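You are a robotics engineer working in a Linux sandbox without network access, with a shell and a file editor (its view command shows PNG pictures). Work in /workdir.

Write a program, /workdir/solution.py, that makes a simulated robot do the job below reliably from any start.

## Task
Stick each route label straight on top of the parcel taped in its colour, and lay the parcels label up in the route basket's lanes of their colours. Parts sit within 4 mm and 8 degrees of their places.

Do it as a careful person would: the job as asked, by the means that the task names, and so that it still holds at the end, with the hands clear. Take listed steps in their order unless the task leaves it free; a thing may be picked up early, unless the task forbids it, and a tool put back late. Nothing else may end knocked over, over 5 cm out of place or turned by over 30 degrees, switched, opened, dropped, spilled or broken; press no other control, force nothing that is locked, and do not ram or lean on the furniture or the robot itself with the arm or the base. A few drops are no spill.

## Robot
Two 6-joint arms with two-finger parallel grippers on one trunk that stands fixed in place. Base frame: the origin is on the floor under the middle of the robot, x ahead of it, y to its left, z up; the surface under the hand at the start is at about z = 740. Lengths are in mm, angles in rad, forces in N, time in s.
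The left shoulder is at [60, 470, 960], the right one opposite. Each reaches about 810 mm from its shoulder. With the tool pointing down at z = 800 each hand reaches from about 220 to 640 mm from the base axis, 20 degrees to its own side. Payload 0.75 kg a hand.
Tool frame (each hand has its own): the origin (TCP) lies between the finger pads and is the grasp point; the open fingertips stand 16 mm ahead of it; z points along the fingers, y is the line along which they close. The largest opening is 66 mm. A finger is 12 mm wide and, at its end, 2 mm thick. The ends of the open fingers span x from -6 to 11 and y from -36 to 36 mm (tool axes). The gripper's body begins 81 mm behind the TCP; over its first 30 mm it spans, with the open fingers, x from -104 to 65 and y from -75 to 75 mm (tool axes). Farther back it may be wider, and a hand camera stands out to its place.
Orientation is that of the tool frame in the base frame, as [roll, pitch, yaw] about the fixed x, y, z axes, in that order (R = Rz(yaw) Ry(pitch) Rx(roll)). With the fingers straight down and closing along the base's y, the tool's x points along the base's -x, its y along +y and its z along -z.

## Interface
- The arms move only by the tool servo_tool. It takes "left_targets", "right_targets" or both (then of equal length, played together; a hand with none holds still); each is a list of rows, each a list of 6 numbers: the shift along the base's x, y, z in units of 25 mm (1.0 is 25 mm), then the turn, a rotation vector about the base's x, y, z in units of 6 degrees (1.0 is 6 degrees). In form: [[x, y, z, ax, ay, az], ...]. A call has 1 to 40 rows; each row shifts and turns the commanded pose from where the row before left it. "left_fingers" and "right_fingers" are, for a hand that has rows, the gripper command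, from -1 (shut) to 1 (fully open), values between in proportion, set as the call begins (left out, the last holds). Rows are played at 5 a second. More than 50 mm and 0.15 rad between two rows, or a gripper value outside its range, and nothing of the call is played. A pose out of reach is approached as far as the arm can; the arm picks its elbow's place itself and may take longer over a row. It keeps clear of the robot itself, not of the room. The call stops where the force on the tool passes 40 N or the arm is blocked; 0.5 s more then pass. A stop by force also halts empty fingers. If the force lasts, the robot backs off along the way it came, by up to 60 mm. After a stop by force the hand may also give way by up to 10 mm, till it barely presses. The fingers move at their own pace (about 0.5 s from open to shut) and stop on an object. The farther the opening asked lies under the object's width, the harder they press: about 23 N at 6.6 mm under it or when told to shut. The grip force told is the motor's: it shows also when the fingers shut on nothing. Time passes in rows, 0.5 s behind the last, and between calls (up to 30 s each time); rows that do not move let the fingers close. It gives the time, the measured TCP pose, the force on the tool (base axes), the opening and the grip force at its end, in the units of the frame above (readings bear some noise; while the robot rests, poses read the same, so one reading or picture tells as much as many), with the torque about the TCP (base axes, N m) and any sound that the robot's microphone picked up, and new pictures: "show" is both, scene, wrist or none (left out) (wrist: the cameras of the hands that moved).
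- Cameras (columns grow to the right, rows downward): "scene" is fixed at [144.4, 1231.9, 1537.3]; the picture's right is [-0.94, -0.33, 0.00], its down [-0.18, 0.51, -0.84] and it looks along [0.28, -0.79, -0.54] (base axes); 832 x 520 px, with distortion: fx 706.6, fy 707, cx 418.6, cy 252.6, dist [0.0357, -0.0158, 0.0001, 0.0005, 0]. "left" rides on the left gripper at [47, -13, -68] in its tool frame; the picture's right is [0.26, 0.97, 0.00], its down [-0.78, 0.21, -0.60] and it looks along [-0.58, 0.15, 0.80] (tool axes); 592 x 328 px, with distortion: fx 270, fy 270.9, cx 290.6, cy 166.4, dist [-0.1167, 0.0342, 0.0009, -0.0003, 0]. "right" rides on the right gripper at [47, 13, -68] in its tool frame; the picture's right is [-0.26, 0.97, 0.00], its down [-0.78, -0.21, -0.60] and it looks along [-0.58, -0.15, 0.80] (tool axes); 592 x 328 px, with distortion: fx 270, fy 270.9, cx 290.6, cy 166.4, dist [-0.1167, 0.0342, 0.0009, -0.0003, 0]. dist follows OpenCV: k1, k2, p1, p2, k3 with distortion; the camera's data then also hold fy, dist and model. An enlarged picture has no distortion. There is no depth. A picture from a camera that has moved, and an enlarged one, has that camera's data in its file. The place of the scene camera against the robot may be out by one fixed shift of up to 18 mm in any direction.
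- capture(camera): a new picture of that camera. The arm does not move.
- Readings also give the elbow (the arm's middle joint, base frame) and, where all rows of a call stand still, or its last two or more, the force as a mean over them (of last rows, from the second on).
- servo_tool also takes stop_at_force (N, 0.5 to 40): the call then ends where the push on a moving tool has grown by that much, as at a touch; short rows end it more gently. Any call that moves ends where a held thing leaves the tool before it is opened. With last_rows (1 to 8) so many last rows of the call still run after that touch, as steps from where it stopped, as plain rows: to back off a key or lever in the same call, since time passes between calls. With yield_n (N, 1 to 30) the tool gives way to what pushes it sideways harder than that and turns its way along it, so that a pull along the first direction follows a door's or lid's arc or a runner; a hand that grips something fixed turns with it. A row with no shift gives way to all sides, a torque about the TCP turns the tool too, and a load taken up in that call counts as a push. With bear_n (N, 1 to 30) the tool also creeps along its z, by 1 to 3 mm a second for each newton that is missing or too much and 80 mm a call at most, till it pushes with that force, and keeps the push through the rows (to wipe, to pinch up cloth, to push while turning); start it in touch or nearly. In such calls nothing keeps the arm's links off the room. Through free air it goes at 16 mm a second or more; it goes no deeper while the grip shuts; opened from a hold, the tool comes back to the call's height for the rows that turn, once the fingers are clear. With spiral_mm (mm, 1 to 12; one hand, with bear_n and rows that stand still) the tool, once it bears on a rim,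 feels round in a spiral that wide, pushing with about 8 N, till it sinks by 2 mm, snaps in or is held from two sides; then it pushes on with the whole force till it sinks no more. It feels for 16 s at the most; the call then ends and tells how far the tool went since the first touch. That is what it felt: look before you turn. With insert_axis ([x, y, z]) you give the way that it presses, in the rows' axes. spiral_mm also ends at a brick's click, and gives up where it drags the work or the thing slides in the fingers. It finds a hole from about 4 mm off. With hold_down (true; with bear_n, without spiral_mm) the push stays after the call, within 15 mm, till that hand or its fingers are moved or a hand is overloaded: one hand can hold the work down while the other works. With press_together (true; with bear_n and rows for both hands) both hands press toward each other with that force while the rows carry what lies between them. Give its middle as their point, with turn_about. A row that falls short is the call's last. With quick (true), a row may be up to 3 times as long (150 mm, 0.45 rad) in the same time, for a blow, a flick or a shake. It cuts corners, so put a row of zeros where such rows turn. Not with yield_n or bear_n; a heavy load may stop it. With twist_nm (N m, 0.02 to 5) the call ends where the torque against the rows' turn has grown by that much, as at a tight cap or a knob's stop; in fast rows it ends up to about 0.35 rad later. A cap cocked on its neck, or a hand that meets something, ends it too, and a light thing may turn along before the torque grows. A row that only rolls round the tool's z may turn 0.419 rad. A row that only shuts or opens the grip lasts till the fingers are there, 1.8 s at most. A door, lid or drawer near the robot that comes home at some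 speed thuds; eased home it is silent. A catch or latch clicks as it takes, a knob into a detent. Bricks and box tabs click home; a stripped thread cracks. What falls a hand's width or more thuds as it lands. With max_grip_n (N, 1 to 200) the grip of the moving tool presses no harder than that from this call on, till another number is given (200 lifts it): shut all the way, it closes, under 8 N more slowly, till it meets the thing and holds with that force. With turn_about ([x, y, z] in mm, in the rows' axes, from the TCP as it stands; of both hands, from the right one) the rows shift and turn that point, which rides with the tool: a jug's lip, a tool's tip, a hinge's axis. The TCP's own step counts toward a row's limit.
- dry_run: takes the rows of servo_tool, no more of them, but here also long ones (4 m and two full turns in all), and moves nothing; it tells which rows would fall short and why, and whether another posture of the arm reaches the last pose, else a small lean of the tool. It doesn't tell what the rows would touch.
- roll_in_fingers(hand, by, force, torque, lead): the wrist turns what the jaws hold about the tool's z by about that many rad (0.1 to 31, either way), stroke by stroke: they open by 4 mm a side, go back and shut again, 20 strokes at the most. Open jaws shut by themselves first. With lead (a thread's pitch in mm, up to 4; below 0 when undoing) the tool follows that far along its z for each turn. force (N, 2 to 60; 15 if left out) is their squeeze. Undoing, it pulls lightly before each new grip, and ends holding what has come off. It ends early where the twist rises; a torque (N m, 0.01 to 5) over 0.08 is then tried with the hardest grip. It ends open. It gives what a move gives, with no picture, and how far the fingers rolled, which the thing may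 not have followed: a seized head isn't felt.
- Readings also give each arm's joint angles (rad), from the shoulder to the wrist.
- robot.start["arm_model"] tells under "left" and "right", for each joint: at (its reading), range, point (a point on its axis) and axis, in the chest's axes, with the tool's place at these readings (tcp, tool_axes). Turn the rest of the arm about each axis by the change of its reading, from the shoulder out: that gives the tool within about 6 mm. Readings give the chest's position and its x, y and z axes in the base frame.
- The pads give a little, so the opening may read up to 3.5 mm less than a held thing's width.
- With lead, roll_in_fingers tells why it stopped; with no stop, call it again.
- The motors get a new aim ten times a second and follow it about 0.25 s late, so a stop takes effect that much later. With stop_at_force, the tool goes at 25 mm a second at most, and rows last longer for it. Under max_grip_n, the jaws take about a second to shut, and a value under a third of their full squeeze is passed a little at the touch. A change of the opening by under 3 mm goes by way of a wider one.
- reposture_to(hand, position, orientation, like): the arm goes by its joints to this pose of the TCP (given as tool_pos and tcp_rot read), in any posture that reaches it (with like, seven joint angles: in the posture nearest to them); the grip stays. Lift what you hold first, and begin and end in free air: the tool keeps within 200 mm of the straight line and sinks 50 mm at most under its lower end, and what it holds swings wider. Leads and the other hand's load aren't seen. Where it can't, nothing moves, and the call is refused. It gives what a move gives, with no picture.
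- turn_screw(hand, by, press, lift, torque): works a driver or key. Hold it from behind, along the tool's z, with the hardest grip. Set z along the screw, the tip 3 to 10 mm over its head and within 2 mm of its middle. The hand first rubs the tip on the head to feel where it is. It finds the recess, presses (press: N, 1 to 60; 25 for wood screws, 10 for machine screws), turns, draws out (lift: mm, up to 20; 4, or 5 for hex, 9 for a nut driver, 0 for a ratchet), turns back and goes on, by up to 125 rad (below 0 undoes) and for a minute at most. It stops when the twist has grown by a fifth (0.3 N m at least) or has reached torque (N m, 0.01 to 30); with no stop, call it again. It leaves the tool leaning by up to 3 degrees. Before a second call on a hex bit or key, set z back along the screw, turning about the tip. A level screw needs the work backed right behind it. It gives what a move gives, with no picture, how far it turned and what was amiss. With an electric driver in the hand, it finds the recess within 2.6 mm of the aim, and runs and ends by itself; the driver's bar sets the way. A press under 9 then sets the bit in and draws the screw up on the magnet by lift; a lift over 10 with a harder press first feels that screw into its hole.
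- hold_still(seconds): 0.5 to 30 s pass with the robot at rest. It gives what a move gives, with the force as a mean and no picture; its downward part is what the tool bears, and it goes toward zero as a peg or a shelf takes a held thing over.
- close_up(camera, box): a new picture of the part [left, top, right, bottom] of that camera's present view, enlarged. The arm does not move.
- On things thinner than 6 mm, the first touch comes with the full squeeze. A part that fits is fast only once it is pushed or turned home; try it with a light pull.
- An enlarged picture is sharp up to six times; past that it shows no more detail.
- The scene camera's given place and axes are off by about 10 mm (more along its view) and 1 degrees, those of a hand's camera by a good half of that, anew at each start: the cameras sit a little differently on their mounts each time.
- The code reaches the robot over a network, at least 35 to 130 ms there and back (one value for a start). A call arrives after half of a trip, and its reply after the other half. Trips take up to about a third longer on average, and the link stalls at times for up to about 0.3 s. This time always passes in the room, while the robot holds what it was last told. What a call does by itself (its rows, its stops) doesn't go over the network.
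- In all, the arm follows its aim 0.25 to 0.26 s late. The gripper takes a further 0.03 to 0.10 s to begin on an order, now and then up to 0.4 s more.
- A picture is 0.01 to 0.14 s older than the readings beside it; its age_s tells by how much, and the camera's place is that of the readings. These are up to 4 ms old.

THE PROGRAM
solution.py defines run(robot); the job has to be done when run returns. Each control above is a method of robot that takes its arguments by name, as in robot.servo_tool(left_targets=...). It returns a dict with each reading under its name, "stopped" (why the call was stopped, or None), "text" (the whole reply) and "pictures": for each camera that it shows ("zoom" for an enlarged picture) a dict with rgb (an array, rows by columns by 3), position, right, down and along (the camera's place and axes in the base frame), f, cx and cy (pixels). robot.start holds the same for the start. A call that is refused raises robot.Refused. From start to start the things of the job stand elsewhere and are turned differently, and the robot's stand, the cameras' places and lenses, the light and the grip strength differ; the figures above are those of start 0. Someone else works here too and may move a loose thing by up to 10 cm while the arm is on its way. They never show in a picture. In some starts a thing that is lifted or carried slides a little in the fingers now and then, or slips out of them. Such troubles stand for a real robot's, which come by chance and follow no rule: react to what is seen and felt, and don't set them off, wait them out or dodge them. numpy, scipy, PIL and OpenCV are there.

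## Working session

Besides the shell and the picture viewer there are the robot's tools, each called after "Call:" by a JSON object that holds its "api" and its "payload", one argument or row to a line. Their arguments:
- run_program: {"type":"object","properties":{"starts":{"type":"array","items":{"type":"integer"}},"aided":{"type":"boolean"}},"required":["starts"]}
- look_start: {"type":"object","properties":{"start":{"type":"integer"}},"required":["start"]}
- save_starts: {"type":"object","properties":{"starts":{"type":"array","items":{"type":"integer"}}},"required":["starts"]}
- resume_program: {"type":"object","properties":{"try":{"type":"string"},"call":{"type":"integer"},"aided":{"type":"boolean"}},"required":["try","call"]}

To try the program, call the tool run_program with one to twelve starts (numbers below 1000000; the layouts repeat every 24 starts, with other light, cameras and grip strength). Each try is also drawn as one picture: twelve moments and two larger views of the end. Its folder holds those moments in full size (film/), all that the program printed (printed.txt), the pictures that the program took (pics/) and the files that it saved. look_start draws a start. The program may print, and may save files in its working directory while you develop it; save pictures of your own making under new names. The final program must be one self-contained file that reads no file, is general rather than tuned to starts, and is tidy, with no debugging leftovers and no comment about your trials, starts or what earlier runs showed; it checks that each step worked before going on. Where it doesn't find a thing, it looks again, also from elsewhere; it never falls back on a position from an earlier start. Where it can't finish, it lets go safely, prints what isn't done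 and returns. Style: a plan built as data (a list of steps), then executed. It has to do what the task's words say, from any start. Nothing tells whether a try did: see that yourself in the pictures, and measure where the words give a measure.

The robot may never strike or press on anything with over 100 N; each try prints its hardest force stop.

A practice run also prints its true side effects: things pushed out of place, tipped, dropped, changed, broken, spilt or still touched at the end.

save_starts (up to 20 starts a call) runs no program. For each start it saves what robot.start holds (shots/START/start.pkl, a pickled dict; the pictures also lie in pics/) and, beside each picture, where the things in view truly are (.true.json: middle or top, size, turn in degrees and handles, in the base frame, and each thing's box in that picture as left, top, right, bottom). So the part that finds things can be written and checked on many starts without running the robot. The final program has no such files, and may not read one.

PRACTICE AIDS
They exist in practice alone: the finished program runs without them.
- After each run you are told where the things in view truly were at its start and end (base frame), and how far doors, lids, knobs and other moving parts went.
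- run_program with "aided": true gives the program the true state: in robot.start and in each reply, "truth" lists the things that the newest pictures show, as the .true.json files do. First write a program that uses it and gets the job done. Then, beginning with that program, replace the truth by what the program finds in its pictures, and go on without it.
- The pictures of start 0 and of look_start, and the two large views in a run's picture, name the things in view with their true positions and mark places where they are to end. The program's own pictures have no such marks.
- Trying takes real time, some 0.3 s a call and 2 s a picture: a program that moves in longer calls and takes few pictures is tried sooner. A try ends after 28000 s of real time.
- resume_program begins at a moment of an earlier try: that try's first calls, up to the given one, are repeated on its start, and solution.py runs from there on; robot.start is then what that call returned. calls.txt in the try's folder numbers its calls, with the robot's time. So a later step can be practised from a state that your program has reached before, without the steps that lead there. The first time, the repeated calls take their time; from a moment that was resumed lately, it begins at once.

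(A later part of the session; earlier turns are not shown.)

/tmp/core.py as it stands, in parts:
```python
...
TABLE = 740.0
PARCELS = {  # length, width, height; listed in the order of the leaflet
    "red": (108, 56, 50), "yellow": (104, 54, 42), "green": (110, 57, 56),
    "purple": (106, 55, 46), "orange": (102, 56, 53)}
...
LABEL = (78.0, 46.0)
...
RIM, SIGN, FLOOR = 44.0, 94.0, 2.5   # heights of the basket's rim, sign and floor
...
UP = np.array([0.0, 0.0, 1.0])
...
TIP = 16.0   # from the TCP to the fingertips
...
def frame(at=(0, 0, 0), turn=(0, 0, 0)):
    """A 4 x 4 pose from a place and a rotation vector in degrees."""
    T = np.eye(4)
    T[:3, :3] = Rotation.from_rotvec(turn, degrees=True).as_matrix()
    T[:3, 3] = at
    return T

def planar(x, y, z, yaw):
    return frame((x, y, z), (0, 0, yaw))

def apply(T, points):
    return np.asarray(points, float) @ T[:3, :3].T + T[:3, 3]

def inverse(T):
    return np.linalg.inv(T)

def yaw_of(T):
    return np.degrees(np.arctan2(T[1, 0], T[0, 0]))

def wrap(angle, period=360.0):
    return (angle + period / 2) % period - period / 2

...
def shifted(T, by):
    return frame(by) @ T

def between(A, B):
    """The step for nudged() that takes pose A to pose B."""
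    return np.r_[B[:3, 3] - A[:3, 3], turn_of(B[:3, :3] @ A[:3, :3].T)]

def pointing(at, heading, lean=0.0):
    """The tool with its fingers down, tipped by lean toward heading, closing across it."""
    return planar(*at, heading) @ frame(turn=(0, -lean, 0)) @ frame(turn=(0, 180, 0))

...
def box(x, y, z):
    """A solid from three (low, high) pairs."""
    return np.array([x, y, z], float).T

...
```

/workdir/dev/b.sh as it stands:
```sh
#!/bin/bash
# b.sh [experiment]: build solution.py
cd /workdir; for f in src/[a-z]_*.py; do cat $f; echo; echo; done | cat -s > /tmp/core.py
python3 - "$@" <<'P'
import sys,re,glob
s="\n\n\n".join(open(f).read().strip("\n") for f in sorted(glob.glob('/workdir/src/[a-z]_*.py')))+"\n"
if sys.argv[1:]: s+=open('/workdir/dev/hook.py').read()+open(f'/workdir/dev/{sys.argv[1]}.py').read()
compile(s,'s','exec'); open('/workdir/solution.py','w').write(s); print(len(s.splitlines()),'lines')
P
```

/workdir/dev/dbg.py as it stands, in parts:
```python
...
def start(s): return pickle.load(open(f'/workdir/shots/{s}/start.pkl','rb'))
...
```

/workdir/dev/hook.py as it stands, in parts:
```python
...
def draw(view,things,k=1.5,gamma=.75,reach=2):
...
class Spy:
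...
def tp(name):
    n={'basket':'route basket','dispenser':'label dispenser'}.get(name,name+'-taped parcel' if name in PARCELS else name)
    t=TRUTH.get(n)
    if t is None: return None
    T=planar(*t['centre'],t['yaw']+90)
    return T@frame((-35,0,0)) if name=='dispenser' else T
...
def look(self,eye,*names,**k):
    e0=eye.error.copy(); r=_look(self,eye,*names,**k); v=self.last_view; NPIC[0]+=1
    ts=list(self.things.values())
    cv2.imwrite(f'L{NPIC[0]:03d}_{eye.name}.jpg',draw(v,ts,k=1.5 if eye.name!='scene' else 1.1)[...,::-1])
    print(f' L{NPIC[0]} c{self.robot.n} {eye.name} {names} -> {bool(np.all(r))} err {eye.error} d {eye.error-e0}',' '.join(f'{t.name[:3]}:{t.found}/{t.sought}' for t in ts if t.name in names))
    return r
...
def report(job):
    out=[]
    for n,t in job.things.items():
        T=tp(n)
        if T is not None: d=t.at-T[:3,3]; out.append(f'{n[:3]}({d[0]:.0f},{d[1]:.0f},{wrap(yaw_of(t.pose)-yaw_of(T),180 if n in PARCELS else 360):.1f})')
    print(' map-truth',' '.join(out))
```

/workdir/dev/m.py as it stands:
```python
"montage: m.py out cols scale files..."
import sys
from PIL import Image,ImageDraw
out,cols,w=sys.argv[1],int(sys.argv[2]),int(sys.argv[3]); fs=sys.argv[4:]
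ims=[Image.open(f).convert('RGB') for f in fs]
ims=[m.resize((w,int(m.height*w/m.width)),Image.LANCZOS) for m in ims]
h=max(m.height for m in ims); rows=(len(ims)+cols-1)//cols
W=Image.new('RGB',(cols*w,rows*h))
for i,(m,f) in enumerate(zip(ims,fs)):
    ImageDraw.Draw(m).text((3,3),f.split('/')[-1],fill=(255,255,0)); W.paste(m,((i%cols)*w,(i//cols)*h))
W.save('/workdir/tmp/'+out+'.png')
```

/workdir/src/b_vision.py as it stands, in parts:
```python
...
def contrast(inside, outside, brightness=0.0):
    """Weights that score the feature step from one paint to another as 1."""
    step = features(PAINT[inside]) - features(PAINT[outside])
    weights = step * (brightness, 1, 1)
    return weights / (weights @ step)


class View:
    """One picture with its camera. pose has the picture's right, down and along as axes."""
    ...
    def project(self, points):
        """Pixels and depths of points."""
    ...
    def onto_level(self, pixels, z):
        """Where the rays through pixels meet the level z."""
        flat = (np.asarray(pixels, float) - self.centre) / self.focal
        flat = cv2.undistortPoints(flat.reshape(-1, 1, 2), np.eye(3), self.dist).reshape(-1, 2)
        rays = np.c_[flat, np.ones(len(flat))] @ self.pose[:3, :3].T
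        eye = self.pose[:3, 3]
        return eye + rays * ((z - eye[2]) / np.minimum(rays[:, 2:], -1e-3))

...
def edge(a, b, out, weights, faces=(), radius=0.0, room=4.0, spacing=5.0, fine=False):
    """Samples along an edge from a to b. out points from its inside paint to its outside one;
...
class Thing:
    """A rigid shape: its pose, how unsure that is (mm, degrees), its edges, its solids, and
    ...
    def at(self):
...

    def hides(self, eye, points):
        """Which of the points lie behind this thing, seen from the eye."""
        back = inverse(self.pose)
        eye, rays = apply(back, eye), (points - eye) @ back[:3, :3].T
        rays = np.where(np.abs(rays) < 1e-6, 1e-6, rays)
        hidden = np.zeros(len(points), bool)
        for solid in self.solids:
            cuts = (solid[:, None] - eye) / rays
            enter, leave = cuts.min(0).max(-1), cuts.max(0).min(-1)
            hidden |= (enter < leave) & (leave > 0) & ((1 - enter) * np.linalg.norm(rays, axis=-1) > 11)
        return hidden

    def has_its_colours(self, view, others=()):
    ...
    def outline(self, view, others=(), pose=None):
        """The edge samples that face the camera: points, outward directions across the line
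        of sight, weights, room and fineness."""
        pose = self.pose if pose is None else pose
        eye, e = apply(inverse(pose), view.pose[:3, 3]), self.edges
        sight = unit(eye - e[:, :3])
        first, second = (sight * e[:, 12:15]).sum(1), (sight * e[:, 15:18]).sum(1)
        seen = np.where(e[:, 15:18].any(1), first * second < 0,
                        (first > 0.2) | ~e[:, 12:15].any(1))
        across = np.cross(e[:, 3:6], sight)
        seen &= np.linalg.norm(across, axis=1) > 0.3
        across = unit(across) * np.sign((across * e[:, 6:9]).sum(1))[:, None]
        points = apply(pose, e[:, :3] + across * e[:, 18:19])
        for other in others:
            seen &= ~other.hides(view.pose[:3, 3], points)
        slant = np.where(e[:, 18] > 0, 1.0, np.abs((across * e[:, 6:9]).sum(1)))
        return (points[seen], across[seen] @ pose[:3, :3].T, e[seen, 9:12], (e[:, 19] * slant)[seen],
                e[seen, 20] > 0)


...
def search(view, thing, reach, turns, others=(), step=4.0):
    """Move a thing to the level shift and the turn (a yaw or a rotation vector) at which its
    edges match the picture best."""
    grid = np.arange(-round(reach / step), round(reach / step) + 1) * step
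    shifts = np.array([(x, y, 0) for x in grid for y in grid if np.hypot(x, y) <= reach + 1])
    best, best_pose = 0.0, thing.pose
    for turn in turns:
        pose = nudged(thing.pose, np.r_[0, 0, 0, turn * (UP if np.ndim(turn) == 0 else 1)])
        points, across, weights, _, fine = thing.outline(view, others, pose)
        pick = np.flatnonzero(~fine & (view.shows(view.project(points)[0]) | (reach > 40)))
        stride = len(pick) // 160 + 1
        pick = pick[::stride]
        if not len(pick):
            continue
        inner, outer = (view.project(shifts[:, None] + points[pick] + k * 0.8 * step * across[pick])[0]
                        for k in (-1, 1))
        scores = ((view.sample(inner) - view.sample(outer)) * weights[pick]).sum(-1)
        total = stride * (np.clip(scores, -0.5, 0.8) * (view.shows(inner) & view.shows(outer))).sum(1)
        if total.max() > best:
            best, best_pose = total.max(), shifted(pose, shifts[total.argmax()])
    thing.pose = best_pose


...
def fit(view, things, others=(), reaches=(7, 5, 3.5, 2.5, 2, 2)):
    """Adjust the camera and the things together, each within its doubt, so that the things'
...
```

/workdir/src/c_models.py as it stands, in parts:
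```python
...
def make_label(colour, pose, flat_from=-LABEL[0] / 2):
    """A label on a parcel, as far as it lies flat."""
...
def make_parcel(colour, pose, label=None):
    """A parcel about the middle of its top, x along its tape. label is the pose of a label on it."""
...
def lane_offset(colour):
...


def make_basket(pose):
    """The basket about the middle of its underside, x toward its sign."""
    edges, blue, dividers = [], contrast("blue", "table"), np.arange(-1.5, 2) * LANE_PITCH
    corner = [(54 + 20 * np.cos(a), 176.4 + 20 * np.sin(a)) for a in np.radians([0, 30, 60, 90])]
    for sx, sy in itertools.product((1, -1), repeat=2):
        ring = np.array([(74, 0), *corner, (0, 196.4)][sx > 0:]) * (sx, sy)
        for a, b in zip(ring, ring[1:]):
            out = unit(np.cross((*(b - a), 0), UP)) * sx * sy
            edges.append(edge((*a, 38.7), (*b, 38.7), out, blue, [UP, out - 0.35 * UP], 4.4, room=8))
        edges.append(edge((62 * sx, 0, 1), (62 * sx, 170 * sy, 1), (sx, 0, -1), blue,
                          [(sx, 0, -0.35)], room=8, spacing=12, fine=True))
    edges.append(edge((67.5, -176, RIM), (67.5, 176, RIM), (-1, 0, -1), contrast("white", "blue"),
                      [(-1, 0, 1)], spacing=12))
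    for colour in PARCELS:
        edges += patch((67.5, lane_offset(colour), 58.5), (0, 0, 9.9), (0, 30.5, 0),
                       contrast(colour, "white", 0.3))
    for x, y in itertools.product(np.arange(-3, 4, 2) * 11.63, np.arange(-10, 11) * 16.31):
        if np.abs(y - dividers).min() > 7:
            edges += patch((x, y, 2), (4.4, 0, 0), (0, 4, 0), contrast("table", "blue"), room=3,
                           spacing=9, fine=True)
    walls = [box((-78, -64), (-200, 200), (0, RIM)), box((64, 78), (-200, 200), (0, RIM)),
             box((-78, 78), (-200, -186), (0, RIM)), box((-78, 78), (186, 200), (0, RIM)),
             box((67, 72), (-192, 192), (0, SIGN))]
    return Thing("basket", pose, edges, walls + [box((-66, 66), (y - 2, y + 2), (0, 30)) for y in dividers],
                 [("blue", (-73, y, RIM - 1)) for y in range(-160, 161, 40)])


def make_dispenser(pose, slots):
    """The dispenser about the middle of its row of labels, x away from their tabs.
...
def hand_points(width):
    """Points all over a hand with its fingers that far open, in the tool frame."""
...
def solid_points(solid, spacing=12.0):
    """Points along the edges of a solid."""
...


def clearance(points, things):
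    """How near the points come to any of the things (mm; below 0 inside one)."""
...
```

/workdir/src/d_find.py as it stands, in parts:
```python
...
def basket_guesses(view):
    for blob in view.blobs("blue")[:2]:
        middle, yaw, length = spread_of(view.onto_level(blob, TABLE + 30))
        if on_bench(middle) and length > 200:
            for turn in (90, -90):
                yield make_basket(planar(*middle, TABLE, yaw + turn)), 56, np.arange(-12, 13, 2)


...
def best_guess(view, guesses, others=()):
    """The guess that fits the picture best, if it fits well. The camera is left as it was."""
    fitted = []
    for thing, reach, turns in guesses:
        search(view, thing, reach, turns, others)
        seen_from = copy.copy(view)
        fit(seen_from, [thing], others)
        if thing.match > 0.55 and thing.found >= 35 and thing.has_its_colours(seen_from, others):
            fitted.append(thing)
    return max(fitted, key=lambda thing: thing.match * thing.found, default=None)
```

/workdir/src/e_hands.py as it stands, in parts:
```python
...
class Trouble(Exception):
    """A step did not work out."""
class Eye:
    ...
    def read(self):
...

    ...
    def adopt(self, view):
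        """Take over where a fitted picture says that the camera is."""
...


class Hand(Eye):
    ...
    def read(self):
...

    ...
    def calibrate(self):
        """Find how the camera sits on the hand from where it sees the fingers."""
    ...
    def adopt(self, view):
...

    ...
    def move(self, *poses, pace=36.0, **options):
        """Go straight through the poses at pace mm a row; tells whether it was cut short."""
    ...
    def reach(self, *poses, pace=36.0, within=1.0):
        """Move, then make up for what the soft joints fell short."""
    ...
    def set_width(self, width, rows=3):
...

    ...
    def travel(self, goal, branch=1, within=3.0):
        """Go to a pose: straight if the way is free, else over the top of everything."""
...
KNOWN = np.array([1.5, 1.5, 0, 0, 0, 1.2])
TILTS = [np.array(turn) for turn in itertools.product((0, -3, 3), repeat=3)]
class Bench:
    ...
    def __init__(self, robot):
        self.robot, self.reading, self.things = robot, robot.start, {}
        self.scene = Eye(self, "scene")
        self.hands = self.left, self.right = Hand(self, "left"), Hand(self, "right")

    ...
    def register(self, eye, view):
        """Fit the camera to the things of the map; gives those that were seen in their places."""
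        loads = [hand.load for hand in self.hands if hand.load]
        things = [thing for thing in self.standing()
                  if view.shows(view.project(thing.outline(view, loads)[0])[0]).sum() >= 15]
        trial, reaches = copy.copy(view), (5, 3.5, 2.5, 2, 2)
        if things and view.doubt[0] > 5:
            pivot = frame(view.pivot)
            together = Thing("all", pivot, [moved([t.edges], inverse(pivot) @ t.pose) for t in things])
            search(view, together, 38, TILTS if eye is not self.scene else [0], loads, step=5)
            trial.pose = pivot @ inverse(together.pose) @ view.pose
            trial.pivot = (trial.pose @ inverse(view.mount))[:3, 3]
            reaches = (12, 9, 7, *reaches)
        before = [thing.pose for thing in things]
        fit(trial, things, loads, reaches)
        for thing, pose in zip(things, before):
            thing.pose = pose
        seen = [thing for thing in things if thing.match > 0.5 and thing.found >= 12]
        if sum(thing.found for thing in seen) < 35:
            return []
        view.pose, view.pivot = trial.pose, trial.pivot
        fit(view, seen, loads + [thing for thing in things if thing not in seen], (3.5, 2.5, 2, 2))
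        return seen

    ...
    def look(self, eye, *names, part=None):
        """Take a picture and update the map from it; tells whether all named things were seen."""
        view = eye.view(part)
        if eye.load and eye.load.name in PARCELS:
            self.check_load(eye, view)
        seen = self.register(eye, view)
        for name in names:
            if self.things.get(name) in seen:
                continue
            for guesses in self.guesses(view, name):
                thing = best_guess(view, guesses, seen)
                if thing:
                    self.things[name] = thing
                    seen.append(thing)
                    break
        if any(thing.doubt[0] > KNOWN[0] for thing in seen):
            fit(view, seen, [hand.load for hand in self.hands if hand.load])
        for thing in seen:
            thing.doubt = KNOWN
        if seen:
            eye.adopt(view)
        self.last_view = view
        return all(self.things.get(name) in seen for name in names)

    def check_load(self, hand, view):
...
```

View /workdir/tmp/a.png

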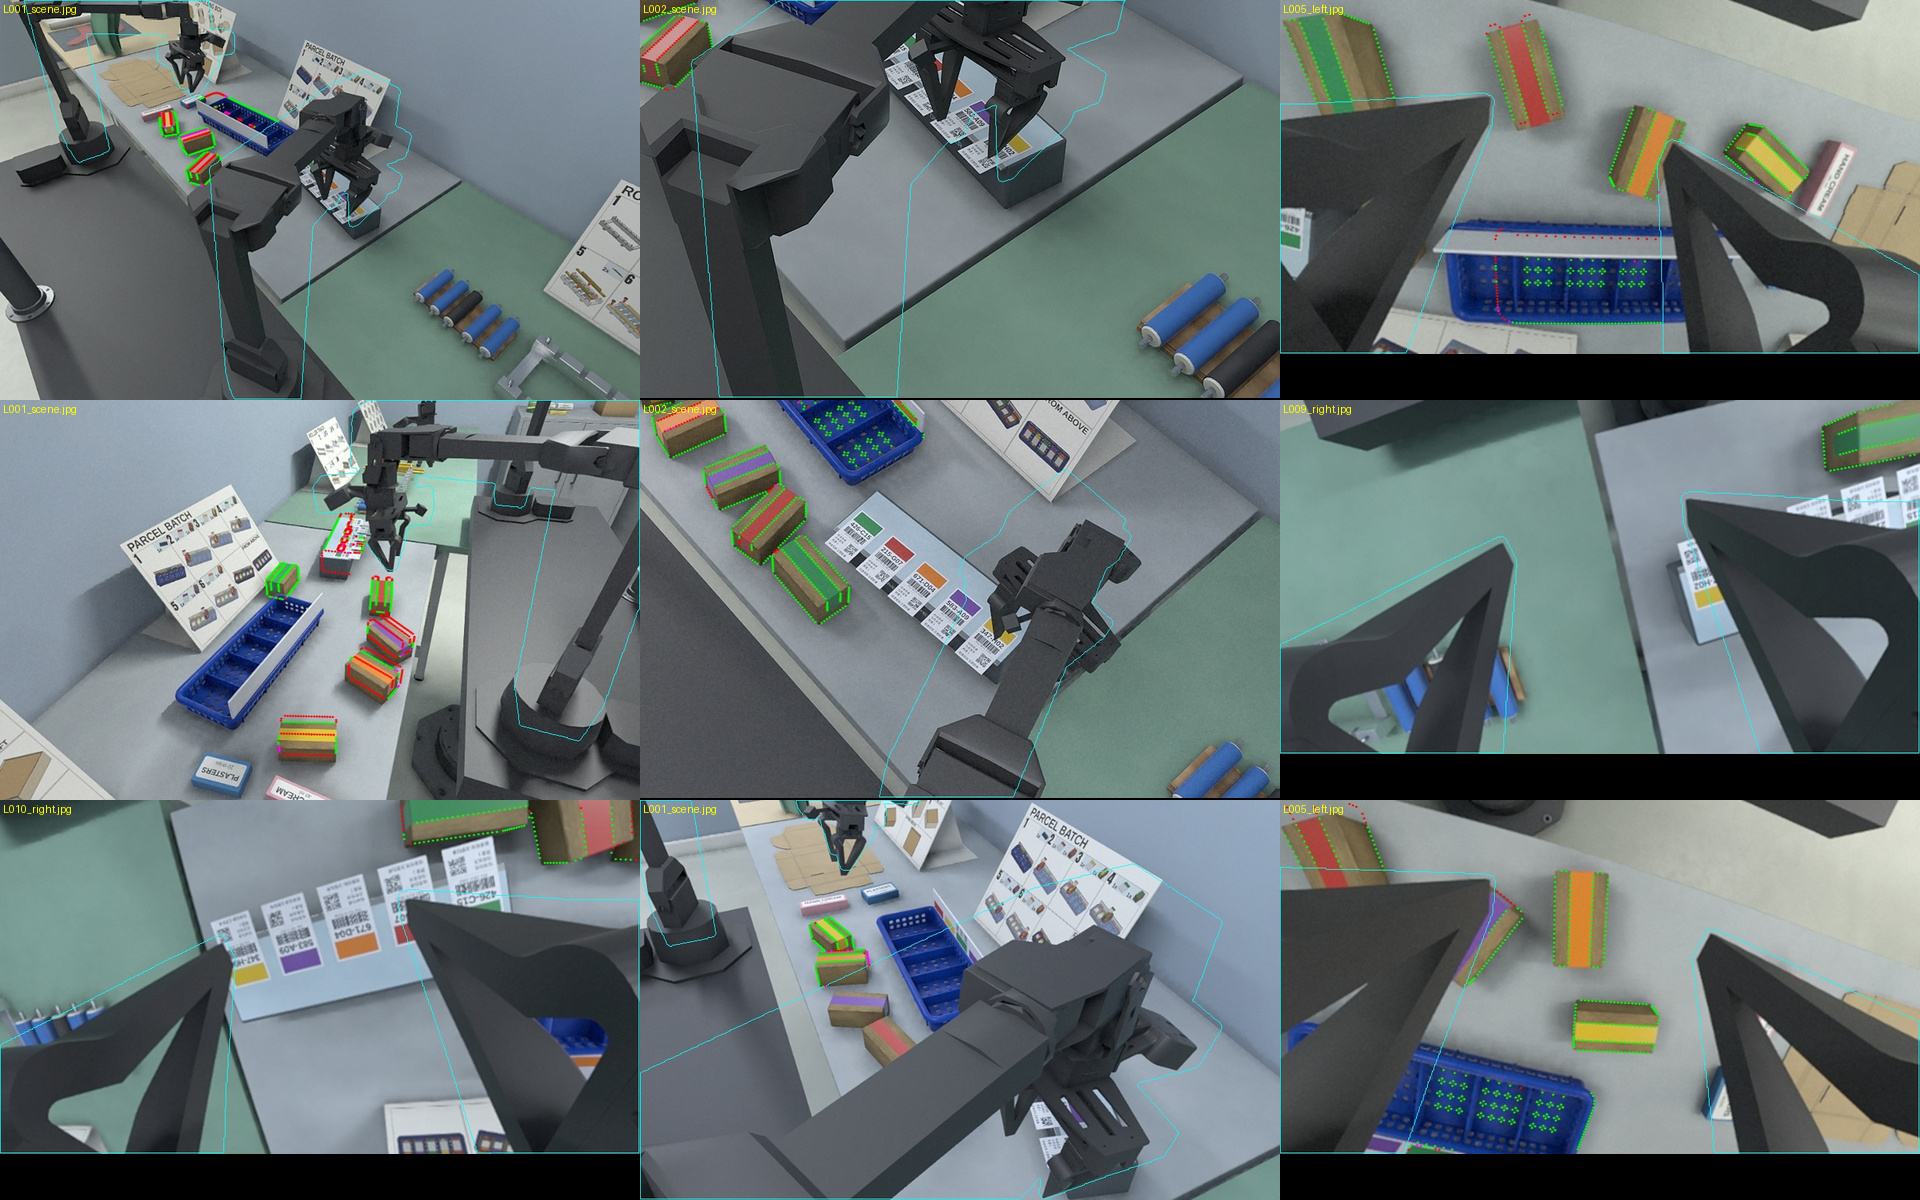

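```bash
cd /workdir/src && python3 - <<'E'
def sub(f,a,b,n=1):
    s=open(f).read(); assert s.count(a)>=1,(f,a); open(f,'w').write(s.replace(a,b))
sub('b_vision.py','''    def hides(self, eye, points):
        """Which of the points lie behind this thing, seen from the eye."""
        back = inverse(self.pose)''','''    def hides(self, eye, points, pose=None):
        """Which of the points lie behind this thing, seen from the eye."""
        back = inverse(self.pose if pose is None else pose)''')
sub('b_vision.py','''        for other in others:
            seen &= ~other.hides(view.pose[:3, 3], points)
        slant''','''        seen &= ~self.hides(view.pose[:3, 3], points, pose)
        for other in others:
            if other.name != self.name:
                seen &= ~other.hides(view.pose[:3, 3], points)
        slant''')
sub('c_models.py','ring = np.array([(74, 0), *corner, (0, 196.4)][sx > 0:]) * (sx, sy)','ring = np.array([(74, 0), *corner, (0, 196.4)]) * (sx, sy)')
sub('c_models.py','''            edges.append(edge((*a, 38.7), (*b, 38.7), out, blue, [UP, out - 0.35 * UP], 4.4, room=8))''','''            edges.append(edge((*a, 38.7), (*b, 38.7), out, blue, [UP, out - 0.35 * UP], 4.4, room=8,
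                              spacing=8 if a[0] == b[0] else 4))''')
sub('c_models.py','''    edges.append(edge((67.5, -176, RIM), (67.5, 176, RIM), (-1, 0, -1), contrast("white", "blue"),
                      [(-1, 0, 1)], spacing=12))
''','''    for x, z, out, face in ((67.5, RIM, (-1, 0, -1), (-1, 0, 0)), (67.5, SIGN, (-1, 0, 1), (1, 0, 0))):
        edges.append(edge((x, -170, z), (x, 170, z), out, contrast("white", "blue"), [face], spacing=12))
''')
sub('d_find.py','''            for turn in (90, -90):
                yield make_basket(planar(*middle, TABLE, yaw + turn)), 56, np.arange(-12, 13, 2)''','''            for turn, end in itertools.product((90, -90), (1, -1)):
                pose = planar(*middle, TABLE, yaw + turn) @ frame((0, end * (length / 2 - 200), 0))
                yield make_basket(pose), 40, np.arange(-12, 13, 2)''')
sub('d_find.py','''            fitted.append(thing)
''','''            place = view.onto_level([seen_from.project(thing.at)[0]], thing.at[2])[0]
            thing.pose = shifted(thing.pose, place - thing.at)
            fitted.append(thing)
''')
sub('e_hands.py','''        """Take a picture and update the map from it; tells whether all named things were seen."""''','''        """Take a picture and update the map from it; gives the named things that were not seen."""''')
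sub('e_hands.py','''        return all(self.things.get(name) in seen for name in names)
''','''        return [name for name in names if self.things.get(name) not in seen]

    def see(self, eye, *names):
        missed = self.look(eye, *names)
        if missed:
            raise Trouble(f"the {eye.name} camera does not see the {missed[0]} where it was")
''')
sub('e_hands.py','search(view, together, 38, TILTS','search(view, together, 40 if self.anchored else 60, TILTS')
sub('e_hands.py','''        self.robot, self.reading, self.things = robot, robot.start, {}
''','''        self.robot, self.reading, self.things, self.anchored = robot, robot.start, {}, False
''')
sub('e_hands.py','''        if seen:
            eye.adopt(view)
''','''        if seen:
            eye.adopt(view)
        if len(seen) > 1 and eye is not self.scene and not self.anchored:
            self.anchor(-eye.error[:3] * (1, 1, 0), eye)
''')
sub('e_hands.py','''    def see(self, eye''','''    def anchor(self, shift, hand):
        """Shift the map, which came from the far scene camera, to where a hand finds things."""
        for thing in self.things.values():
            thing.pose = shifted(thing.pose, shift)
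        for eye in (self.scene, hand):
            eye.error[:3] += shift
        self.anchored = True

    def see(self, eye''')
sub('b_vision.py',"(reach > 40))","(reach > 60))")
sub('../dev/hook.py',"-> {bool(np.all(r))}","missed {r}")
sub('../dev/hook.py',"{eye.name} {names} missed","{eye.name} missed")
E
cat > f_job.py <<'E'
# ---------------------------------------------------------------- poses of the hands

PINCH_PITCH, PINCH_DEPTH = 38.0, 12.0   # the fingers' slope, and how far they go onto a tab
PRESS_AT, PRESS_LEAN = 28.0, -25.0      # where along a label it is first pressed, leaning away
SIDEWAYS = -1                           # the wrist's branch with the fingers closing up and down


def fingertips(at, heading=0.0, lean=0.0):
    return pointing(at, heading, lean) @ frame((0, 0, -TIP))


def pinching(at, swing, back=0.0):
    """The right tool in a label's frame, its fingertips at a point (or that far back from it),
    pointing along the label and down, swung about the closing line."""
    return (pointing(at, 0, 90 - PINCH_PITCH) @ frame(turn=(0, 0, 90)) @ frame(turn=(0, swing, 0))
            @ frame((0, 0, -TIP - back)))


def laying(height, swing):
    """The right tool in a parcel's frame, that high above it, the label's far end in its place."""
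    free = LABEL[0] - PINCH_DEPTH
    return pinching((LABEL[0] / 2 + 1.5 - np.sqrt(free ** 2 - height ** 2), 0, height), swing)


def grasps(depth):
    """Ways to hold a parcel across its width: the tool in its frame, and how awkward that is."""
    ways = [(lean + 0.7 * offset, planar(0, 0, 0, end) @ fingertips((-offset, 0, -depth), 0, lean)
             @ frame(turn=(0, 0, flip)))
            for lean, offset, end, flip in itertools.product(range(0, 46, 5), (0, 15, 32), (0, 180), (0, 180))]
    return sorted(ways, key=lambda way: way[0])


ASIDE = {"left": pointing((330, 720, 1040), 40), "right": pointing((330, -720, 1040), -40)}
PARKED = {"left": pointing((330, 400, 980), 0), "right": planar(330, -330, 940, 25) @ pinching((0, 0, 0), 0)}
LOOKOUTS = {"left": [pointing((x, y, 990), heading, -10) for x, y, heading in
                     ((400, 330, -90), (540, 430, -90), (400, 380, 90), (500, 230, -90), (300, 250, -90))],
            "right": [pointing((x, y, 990), heading, -10) for x, y, heading in
                      ((520, -350, 90), (380, -330, 90), (600, -380, 90))]}


# ---------------------------------------------------------------- the job

class Job(Bench):
    def __init__(self, robot):
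        super().__init__(robot)
        self.stuck, self.swing = {}, 0.0

    # ---- finding things

    def survey(self):
        """Calibrate the hands' cameras and find everything."""
        for hand in self.hands:
            if not hand.calibrate():
                hand.travel(LOOKOUTS[hand.name][0], within=10)
                if not hand.calibrate():
                    raise Trouble(f"the {hand.name} camera does not make out its fingers")
        self.find("basket", "dispenser", *PARCELS)
        self.left.travel(self.overlook(), within=10)
        self.see(self.left, "basket")

    def overlook(self):
        """A pose of the left hand from which it sees the basket's lanes and sign."""
        basket = self.things["basket"].at
        poses = [pointing(basket + (-back, 40, 220), 0, lean) for back, lean in
                 ((0, -20), (30, -15), (50, -8), (70, 0), (100, 5), (130, 10))]
        return next((pose for pose in poses if self.left.margin(pose) > 0.15), poses[-1])

    def find(self, *names):
        """Look for things from one place after another till each has been seen."""
        for eye, part in self.viewpoints():
            names = self.look(eye, *names, part=part)
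            if not names:
                return
        raise Trouble("not found: " + ", ".join(names))

    def viewpoints(self):
        yield self.scene, None
        free = [hand for hand in self.hands if not hand.load]
        for hand in free:
            hand.travel(ASIDE[hand.name], within=10)
        whole = View(self.robot.start["pictures"]["scene"])
        for y in (-150, 400, 120):
            corners = solid_points(box((280, 660), (y - 230, y + 230), (TABLE, TABLE + 80)), 999)
            pixels = whole.project(corners)[0].clip(0, whole.size)
            yield self.scene, np.r_[pixels.min(0), pixels.max(0)].astype(int).tolist()
        for hand in free:
            for pose in LOOKOUTS[hand.name]:
                hand.travel(pose, within=10)
                yield hand, None
            hand.travel(ASIDE[hand.name], within=10)

    def park(self, hand):
        hand.travel(PARKED[hand.name], SIDEWAYS if hand is self.right else 1, within=10)

    # ---- choosing how to go about it

    def lane(self, colour):
        return self.things["basket"].pose @ frame((0, lane_offset(colour), FLOOR + PARCELS[colour][2]))

    def label(self, colour):
        dispenser = self.things["dispenser"]
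        return dispenser.pose @ frame((0, dispenser.slots[colour], 0))

    def strain(self, hand, pose, width, obstacles, room, branch=1):
        """How hard a pose is for a hand: 0 with room to spare, infinite if it cannot be taken."""
        margin = min(hand.margin(shifted(pose, UP * rise), branch) for rise in (0, 55))
        if margin < 0.03:
            return np.inf
        gap = clearance(apply(pose, hand_points(width)), obstacles) - room
        return np.inf if gap < 0 else 200 * max(0, 0.25 - margin) + 2 * max(0, 3 - gap)

    def best_carry(self, colour, start, goals, hands, depth):
        """The cheapest (cost, hand, grasp, goal) to take a parcel to one of the (cost, goal)s."""
        obstacles, best = self.obstacles(self.things[colour]), (np.inf, None, None, None)
        for (awkward, grasp), hand, (cost, goal) in itertools.product(grasps(depth), hands, goals):
            cost += awkward + 15 * (hand is self.right)
            if cost < best[0]:
                cost += self.strain(hand, goal @ grasp, PARCELS[colour][1] + 4, obstacles, 0.5)
            if cost < best[0]:
                cost += self.strain(hand, start @ grasp, 66, obstacles, 2)
            if cost < best[0]:
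                best = cost, hand, grasp, goal
        return best

    def best_filing(self, colour, start):
        lane = self.lane(colour)
        return self.best_carry(colour, start, [(0, lane), (25, lane @ planar(0, 0, 0, 180))], [self.left], 17)

    def best_swing(self, colour):
        """The swing at which the right hand gets at a label's tab most easily."""
        obstacles = self.obstacles(self.things["dispenser"])
        tab = (PINCH_DEPTH - LABEL[0] / 2, 0, 0)
        return min((0, 10, 20, 30, -10, -20, 40), key=lambda swing: abs(swing) + self.strain(
            self.right, self.label(colour) @ pinching(tab, swing), 0, obstacles, 2, SIDEWAYS))

    def station_cost(self, colour, pose, swing):
        """How hard it is for both hands to label a parcel that stands at a pose."""
        parcel = self.things[colour]
        obstacles = self.obstacles(parcel)
        gap = clearance(apply(pose, solid_points(parcel.solids[0])), obstacles)
        cost = np.inf if gap < 12 else max(0, 30 - gap)
        for hand, tool, width, branch in (
                (self.right, laying(8, swing), 8, SIDEWAYS), (self.left, fingertips((-35, 0, 0)), 0, 1),
                (self.left, fingertips((PRESS_AT, 0, 0), 0, PRESS_LEAN), 0, 1)):
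            if cost < np.inf:
                cost += self.strain(hand, pose @ tool, width, obstacles, 5, branch)
        return cost

    def best_station(self, colour, quick=False):
        """The cheapest (cost, pose) for labelling a parcel: where it stands, or a free place
        among the things, which is sure to be on the bench."""
        parcel, swing, half = self.things[colour], self.best_swing(colour), planar(0, 0, 0, 180)
        poses = [parcel.pose, parcel.pose @ half]
        places = [(x, y) for x in range(280, 520, 20) for y in range(-60, 280, 20)
                  if cv2.pointPolygonTest(self.known_bench, (x, y), True) > 40]
        poses += [planar(x, y, parcel.at[2], yaw) for x, y in places for yaw in range(15, 106, 15)]
        costs = [self.station_cost(colour, pose, swing) + 0.15 * abs(wrap(yaw_of(pose) - 50))
                 + 12 * (k > 1) for k, pose in enumerate(poses)]
        best = np.inf, None
        for k in np.argsort(costs)[:8]:
            if costs[k] < best[0]:
                cost = costs[k] + 0.3 * self.best_filing(colour, poses[k])[0]
                if k > 1:
                    cost += 0.3 * self.best_fetch(colour, poses[k])[0]
                best = min(best, (cost, poses[k]), key=lambda entry: entry[0])
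        return best

    def best_fetch(self, colour, goal):
        return self.best_carry(colour, self.things[colour].pose, [(0, goal), (0, goal @ planar(0, 0, 0, 180))],
                               self.hands, 22)

    def order(self):
        """The colours, low parcels first, so that the fingers have room beside those in the
        lanes, but each only once there is room to label it."""
        corners = np.vstack([apply(thing.pose, solid_points(solid, 999))
                             for thing in self.things.values() for solid in thing.solids])
        self.known_bench = cv2.convexHull(corners[:, :2].astype(np.float32))
        ahead, order = copy.copy(self), []
        ahead.things = dict(self.things)
        while len(order) < len(PARCELS):
            left = sorted((colour for colour in PARCELS if colour not in order), key=lambda c: PARCELS[c][2])
            order.append(min(left, key=lambda c: ahead.best_station(c)[0] + 12 * left.index(c)))
            ahead.things[order[-1]] = make_parcel(order[-1], self.lane(order[-1]))
        return order

    # ---- moving parcels

    def pick(self, hand, colour, grasp):
        """Grip a parcel and lift it."""
        hand.set_width(66, 1)
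        back = -np.sign(grasp[0, 0]) if abs(grasp[0, 0]) > 0 else 1
        hand.travel(self.things[colour].pose @ frame((-25 * back, 0, 75)) @ grasp)
        self.see(hand, colour)
        for _ in range(3):
            hand.travel(shifted(self.things[colour].pose @ grasp, UP * 32), within=1)
            self.see(hand, colour)
            if np.abs(between(hand.pose, self.things[colour].pose @ grasp)[[0, 1, 5]]).max() < 5:
                break
        parcel = self.things[colour]
        hand.reach(shifted(parcel.pose @ grasp, UP * 28), parcel.pose @ grasp, pace=12)
        hand.set_width(0)
        if abs(hand.width - PARCELS[colour][1]) > 7:
            raise Trouble(f"the fingers missed the {colour} parcel")
        hand.load, hand.grasp = parcel, inverse(hand.pose) @ parcel.pose
        hand.move(shifted(hand.pose, UP * 40), pace=14)

    def put(self, hand, goal, name=None):
        """Set the held parcel down at goal(), let go and rise."""
        parcel = hand.load
        for rise in (62, 25, 5):
            pose = shifted(goal() @ inverse(hand.grasp), UP * rise)
            hand.travel(pose, within=1) if rise > 60 else hand.reach(pose, pace=12)
            if hand.width < 40:
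                hand.load = None
                raise Trouble(f"the {parcel.name} parcel slipped out")
            self.look(hand)
        hand.reach(shifted(goal() @ inverse(hand.grasp), UP * 3), pace=6)
        hand.move(shifted(goal() @ inverse(hand.grasp), UP * -2), pace=3)
        hand.load = None
        hand.set_width(PARCELS[parcel.name][1] + 5)
        hand.move(shifted(hand.pose, UP * 40), pace=10)
        hand.set_width(66)
        self.see(hand, parcel.name)

    def fetch(self, colour):
        """Bring a parcel to a place where both hands can work on it."""
        cost, station = self.best_station(colour)
        if station is None:
            raise Trouble(f"there is no room to label the {colour} parcel")
        parcel = self.things[colour]
        if np.abs(station[:3, 3] - parcel.at).max() > 0.01 or abs(wrap(yaw_of(station) - yaw_of(parcel.pose), 180)) > 0.01:
            _, hand, grasp, goal = self.best_fetch(colour, station)
            self.park(self.left if hand is self.right else self.right)
            self.pick(hand, colour, grasp)
            self.put(hand, lambda: goal)
        parcel = self.things[colour]
        if abs(wrap(yaw_of(parcel.pose) - yaw_of(station))) > 90:
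            parcel.pose = parcel.pose @ planar(0, 0, 0, 180)

    # ---- labelling

    def peel(self, colour):
        """Pinch a label's tab and peel it off the dispenser."""
        hand, swing = self.right, self.best_swing(colour)
        self.park(self.left)
        hand.set_width(33, 1)
        for back in (70, 25, 0, 0):
            pose = self.label(colour) @ pinching((PINCH_DEPTH - LABEL[0] / 2, 0, 0), swing, back)
            hand.travel(pose, SIDEWAYS) if back > 50 else hand.reach(pose, pace=10)
            self.see(hand, "dispenser")
        hand.set_width(0)
        hand.move(shifted(hand.pose, UP * 72), pace=8)
        dispenser, self.swing = self.things["dispenser"], swing
        self.things["dispenser"] = make_dispenser(
            dispenser.pose, {c: y for c, y in dispenser.slots.items() if c != colour})
        self.things["dispenser"].doubt = KNOWN
        hand.load = Thing("label", hand.pose, solids=[box((-25, 25), (-12, 2), (0, 66))])
        hand.grasp = frame((0, 0, TIP), (0, -swing, 0))

    def measure_label(self, colour, guess, flat_from):
        """The pose of a label on its parcel, seen from the left hand."""
        self.see(self.left, colour)
        view, parcel = self.last_view, self.things[colour]
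        label = make_label(colour, parcel.pose @ guess, flat_from)
        view.doubt = np.array([1, 1, 1, 0.4, 0.4, 0.4])
        search(view, label, 16, np.arange(-16, 17, 4), step=2)
        label.doubt = np.array([8, 8, 0, 0, 0, 6.0])
        fit(view, [label, parcel], reaches=(3.5, 2.5, 2, 1.5, 1.5))
        self.last_label = label
        if label.match < 0.45 or not label.has_its_colours(view):
            raise Trouble(f"the {colour} label is not to be seen on its parcel")
        return inverse(parcel.pose) @ label.pose

    def stick(self, colour):
        """Lay the label on the parcel, straighten it, press it on and let go of its tab."""
        left, right, swing = self.left, self.right, self.swing

        def on_parcel(tool):
            return self.things[colour].pose @ tool

        right.travel(on_parcel(frame((-30, 0, 30)) @ laying(55, swing)), SIDEWAYS)
        self.see(right, colour)
        right.reach(on_parcel(laying(55, swing)), pace=15)
        self.see(right, colour)
        right.reach(*(on_parcel(laying(height, swing)) for height in (48, 40, 32, 24, 16, 9)), pace=5)
        left.set_width(66, 1)
        left.travel(on_parcel(fingertips((PRESS_AT + 45, 0, 75), 0, PRESS_LEAN)))
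        self.see(left, colour)
        left.reach(on_parcel(fingertips((PRESS_AT + 8, 0, 28), 0, PRESS_LEAN)), pace=15)
        place = np.eye(4)
        for _ in range(6):
            place = self.measure_label(colour, np.eye(4), 10)
            if np.linalg.norm(place[:2, 3]) < 1.0 and abs(yaw_of(place)) < 1.5:
                break
            parcel = self.things[colour].pose
            right.move(parcel @ inverse(place) @ inverse(parcel) @ right.pose, pace=4)
        left.set_width(0)
        left.reach(on_parcel(fingertips((PRESS_AT, 0, 8), 0, PRESS_LEAN)), pace=8)
        left.move(on_parcel(fingertips((PRESS_AT, 0, -6), 0, PRESS_LEAN)), pace=3)
        right.load = None
        right.set_width(8)
        back = self.things[colour].pose[:3, 0]
        right.move(shifted(right.pose, -12 * back), shifted(right.pose, -30 * back + 4 * UP), pace=4)
        right.move(shifted(right.pose, -40 * back + 40 * UP))
        left.move(shifted(left.pose, UP * 40), pace=10)
        self.park(right)

    def smooth(self, colour):
        """Dab the label down all over, from the end that is stuck toward the tab."""
        left = self.left
        left.set_width(66, 1)
        left.reach(self.things[colour].pose @ fingertips((5, 0, 40)), pace=15)
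        place = self.measure_label(colour, np.eye(4), 0)
        left.set_width(0)
        label = self.things[colour].pose @ place
        spots = [(x, y) for k, x in enumerate(np.linspace(33, -33, 8)) for y in (-15, 0, 15)[::1 - 2 * (k % 2)]]
        left.reach(label @ fingertips((*spots[0], 7)), pace=12)
        left.move(*(label @ fingertips((*spot, z)) for spot in spots for z in (7, 7, -6, -6, 7)), pace=25)
        left.set_width(66, 1)
        left.reach(self.things[colour].pose @ fingertips((-15, 0, 45)), pace=15)
        place = self.stuck[colour] = self.measure_label(colour, place, -LABEL[0] / 2)
        self.things[colour] = make_parcel(colour, self.things[colour].pose, place)
        self.things[colour].doubt = KNOWN

    # ---- filing

    def file(self, colour):
        """Lay a labelled parcel in the middle of its lane."""
        _, hand, grasp, goal = self.best_filing(colour, self.things[colour].pose)
        if hand is None:
            raise Trouble(f"the {colour} lane is out of reach")
        way = inverse(self.lane(colour)) @ goal
        self.pick(hand, colour, grasp)
        self.put(hand, lambda: self.lane(colour) @ way)
E
cd ../dev; cat >> hook.py <<'E'
_ml=Job.measure_label
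def ml(self,colour,guess,flat):
    try:
        p=_ml(self,colour,guess,flat); print(f'   label on parcel {p[:2,3]} {yaw_of(p):.1f} m{self.last_label.found}/{self.last_label.sought}',end=' '); return p
    finally:
        if hasattr(self,'last_label'): cv2.imwrite(f'L{NPIC[0]:03d}_label.jpg',draw(self.last_view,[self.last_label,self.things[colour]])[...,::-1])
        print('true',rel_label(colour))
Job.measure_label=ml
def rel_label(c):
    a,b=tp(c),tp(c+' route label')
    if a is None or b is None: return None
    p=inverse(a)@b
    if abs(yaw_of(p))>90: p=planar(0,0,0,180)@p
    return np.r_[p[:2,3],p[2,3]-PARCELS[c][2]/2,yaw_of(p)]
def rel_lane(c):
    a,b=tp('basket'),tp(c)
    if a is None or b is None: return None
    p=inverse(a)@b; return np.r_[p[0,3],p[1,3]-lane_offset(c),b[2,3]-TABLE-PARCELS[c][2]/2,yaw_of(p)]
import builtins,sys
_LOGF=open('log.txt','w')
def print(*a,**k): builtins.print(*a,**k,file=_LOGF,flush=True)
def say(*a): print(*a); builtins.print(*a)
E
cat > x2.py <<'E'
def run(robot):
    job=Job(Spy(robot))
    try:
        job.survey(); report(job)
        t=time.process_time(); order=job.order(); say(order,time.process_time()-t)
        for c in order[:1]:
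            for step in (job.fetch,job.peel,job.stick,job.smooth,job.file):
                print('==',step.__name__,c,job.reading['time']); step(c)
            say(c,'label',rel_label(c),'lane',rel_lane(c))
    except Exception: say(traceback.format_exc()[-600:])
E
./b.sh x2
```

```text
1328 lines
```

Call:
{"api": "run_program", "payload": {
  "starts": [3],
  "aided": true
}}

```text
start 3: the program ran to its end; ended at 136 s after 106 calls; force stops 0; side effects: red label is still touched; picture: runs/012_start3/film.png
truly, at the start (base frame, mm): route basket middle [527.0, 320.0, 787.0], turned -82.0 degrees; red-taped parcel middle [344.0, 17.0, 765.0], turned -123.0 degrees; red route label middle [469.0, -34.0, 815.0], turned -87.0 degrees; yellow-taped parcel middle [336.0, 549.0, 761.0], turned 6.0 degrees; yellow route label middle [477.0, -217.0, 815.0], turned -87.0 degrees; green-taped parcel middle [367.0, -155.0, 768.0], turned -17.0 degrees; green route label middle [466.0, 27.0, 815.0], turned -87.0 degrees; purple-taped parcel middle [361.0, 333.0, 763.0], turned -168.0 degrees; purple route label middle [474.0, -156.0, 815.0], turned -87.0 degrees; orange-taped parcel middle [353.0, 196.0, 766.0], turned -150.0 degrees; orange route label middle [472.0, -95.0, 815.0], turned -87.0 degrees; label dispenser middle [507.0, -94.0, 777.0], turned -87.0 degrees
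truly, at the end (base frame, mm): route basket middle [527.0, 320.0, 787.0], turned -82.0 degrees; red-taped parcel middle [322.0, 37.0, 765.0], turned 139.0 degrees; red route label middle [330.0, 43.0, 798.0], turned -42.0 degrees; yellow-taped parcel middle [336.0, 549.0, 761.0], turned 6.0 degrees; yellow route label middle [477.0, -217.0, 815.0], turned -87.0 degrees; green-taped parcel middle [367.0, -155.0, 768.0], turned -17.0 degrees; green route label middle [466.0, 27.0, 815.0], turned -87.0 degrees; purple-taped parcel middle [361.0, 333.0, 763.0], turned -168.0 degrees; purple route label middle [474.0, -156.0, 815.0], turned -87.0 degrees; orange-taped parcel middle [353.0, 196.0, 766.0], turned -150.0 degrees; orange route label middle [472.0, -95.0, 815.0], turned -87.0 degrees; label dispenser middle [507.0, -94.0, 777.0], turned -87.0 degrees; leaflet middle [771.0, 263.0, 873.0], turned -94.0 degrees
truly, parts that move: brown folding box inner wall turns from 90 (shut) to 0 (open) degrees: -0 at the start, -0 to -0 on the way, -0 at the end; brown folding box left front ear turns from 90 (shut) to 0 (open) degrees: -0 at the start, -0 to -0 on the way, -0 at the end; brown folding box wall top turns from 90 (shut) to 0 (open) degrees: -0 at the start, -0 to -0 on the way, -0 at the end
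['red', 'yellow', 'purple', 'orange', 'green'] 23.967930086
File "solution.py", line 1207, in stick
    place = self.measure_label(colour, np.eye(4), 10)
  File "solution.py", line 1300, in ml
    p=_ml(self,colour,guess,flat); print(f'   label on parcel {p[:2,3]} {yaw_of(p):.1f} m{self.last_label.found}/{self.last_label.sought}',end=' '); return p
  File "solution.py", line 1177, in measure_label
    self.see(self.left, colour)
    ~~~~~~~~^^^^^^^^^^^^^^^^^^^
  File "solution.py", line 903, in see
    raise Trouble(f"the {eye.name} camera does not see the {missed[0]} where it was")
<run_path>.Trouble: the left camera does not see the red where it was
```

```bash
cd /workdir/runs/012_start3; cat log.txt | cut -c1-170 | head -40; wc -l ../../src/*; python3 ../../dev/m.py a 4 480 $(ls L*.jpg | tail -16)
```

```text
 L1 c3 scene missed ['dispenser'] err [ 1.  -2.9  4.5  0.3  0.4 -0.1] d [ 1.  -2.9  4.5  0.3  0.4 -0.1] bas:223/246 red:110/110 yel:73/113 gre:69/69 pur:110/110 ora:88/12
 L2 c6 scene missed [] err [ 1.2 -2.6 -0.   0.5  0.4 -0.2] d [ 0.3  0.3 -4.6  0.1 -0.1 -0. ] dis:273/303
 L3 c8 left missed [] err [-7.1  9.9  1.4  1.5  1.3  0. ] d [-7.1  9.9  1.4  1.5  1.3  0. ] bas:325/327
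 map-truth bas(-6,9,0.8) red(1,5,0.9) yel(-11,7,1.0) gre(5,6,1.2) pur(-7,6,0.9) ora(-3,6,1.1) dis(3,8,0.7)
['red', 'yellow', 'purple', 'orange', 'green'] 23.967930086
== fetch red 14.9
 L4 c23 left missed [] err [ 0.   0.  -1.   2.8  0.5 -1.7] d [ 7.1 -9.9 -2.4  1.4 -0.8 -1.7] red:88/101
 L5 c27 left missed [] err [ 0.4  0.6 -1.1  2.3  0.4 -1.9] d [ 0.4  0.6 -0.1 -0.6 -0.1 -0.2] red:62/70
 L6 c39 left missed [] err [ 0.4  0.6 -1.1  2.3  0.4 -1.9] d [0. 0. 0. 0. 0. 0.] 
 L7 c41 left missed [] err [ 0.4  0.6 -1.1  2.3  0.4 -1.9] d [0. 0. 0. 0. 0. 0.] 
 L8 c45 left missed [] err [ 0.4  0.6 -1.1  2.3  0.4 -1.9] d [0. 0. 0. 0. 0. 0.] 
 L9 c53 left missed [] err [-1.3  1.4 -0.3  2.   0.4  1.5] d [-1.7  0.8  0.8 -0.3  0.   3.4] red:58/63
== peel red 85.7
 L10 c63 right missed [] err [-6.2 15.8  3.6 -0.9 -2.8  3.6] d [-6.2 15.8  3.6 -0.9 -2.8  3.6] dis:144/185
 L11 c67 right missed [] err [-7.7 15.9  5.1 -0.8 -2.5  4.1] d [-1.5  0.1  1.6  0.1  0.3  0.5] dis:99/128
 L12 c71 right missed [] err [-8.  16.8  5.3 -0.9 -2.2  4.1] d [-0.3  0.9  0.2 -0.1  0.2 -0. ] dis:84/111
 L13 c75 right missed [] err [-8.2 16.9  5.2 -0.8 -2.2  4.2] d [-0.3  0.1 -0.1  0.   0.   0.1] dis:82/111
== stick red 110.0
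 L14 c81 right missed [] err [-13.6  12.4   2.7  -1.4  -1.7   5. ] d [-5.3 -4.5 -2.5 -0.5  0.5  0.7] red:96/103
 L15 c84 right missed [] err [-16.8  11.9   2.   -1.5  -1.8   5.1] d [-3.3 -0.6 -0.7 -0.1 -0.1  0.2] red:54/58
 L16 c92 left missed [] err [-5.8  3.  -2.   1.9  0.8 -0.1] d [-4.4  1.6 -1.6 -0.1  0.4 -1.6] red:29/44
 L17 c96 left missed [] err [-5.6  2.6 -0.8  1.7  0.6 -0.2] d [ 0.2 -0.3  1.1 -0.3 -0.2 -0.1] red:31/54
   label on parcel [ 7.5 -2. ] -0.7 m48/48 true [ 9.9 -1.6  8.  -1. ]
 L18 c98 left missed [] err [-2.7  5.4 -1.   1.   0.9  0.5] d [ 2.8  2.8 -0.2 -0.6  0.4  0.7] red:29/50
   label on parcel [ 7.5 -2.2] -0.5 m48/48 true [ 9.8 -1.8  8.  -1. ]
 L19 c100 left missed [] err [-2.   3.  -0.8  1.8  0.7  0.7] d [ 0.8 -2.4  0.2  0.8 -0.2  0.2] red:27/53
   label on parcel [-1.7 -2.3] -0.2 m48/48 true [ 9.8 -1.9  8.  -1. ]
 L20 c102 left missed [] err [-2.   2.9 -0.8  1.8  0.5  0.8] d [-0.  -0.1  0.   0.  -0.2  0.1] red:27/53
   label on parcel [-2.  -2.1] -0.6 m48/48 true [ 9.8 -1.9  8.  -1. ]
 L21 c104 left missed [] err [-1.1  2.2 -0.8  2.   0.5  1. ] d [ 0.9 -0.7  0.   0.2 -0.1  0.2] red:27/53
   label on parcel [-2.1 -2.1] -0.7 m48/48 true [ 9.8 -1.9  8.  -1. ]
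 L22 c106 left missed ['red'] err [-1.1  2.2 -0.8  2.   0.5  1. ] d [0. 0. 0. 0. 0. 0.] red:16/42
true [ 9.8 -2.1  8.  -1. ]
File "solution.py", line 1207, in stick
    place = self.measure_label(colour, np.eye(4), 10)
  File "solution.py", line 1300, in ml
    p=_ml(self,colour,guess,flat); print(f'   label on parcel {p[:2,3]} {yaw_of(p):.1f} m{self.last_label.found}/{self.last_label.sought}',end=' '); return p
  File "solution.py", line 1177, in measure_label
    self.see(self.left, colour)
    ~~~~~~~~^^^^^^^^^^^^^^^^^^^
  122 ../../src/a_geom.py
  270 ../../src/b_vision.py
  159 ../../src/c_models.py
   59 ../../src/d_find.py
  298 ../../src/e_hands.py
  334 ../../src/f_job.py
 1242 total
```

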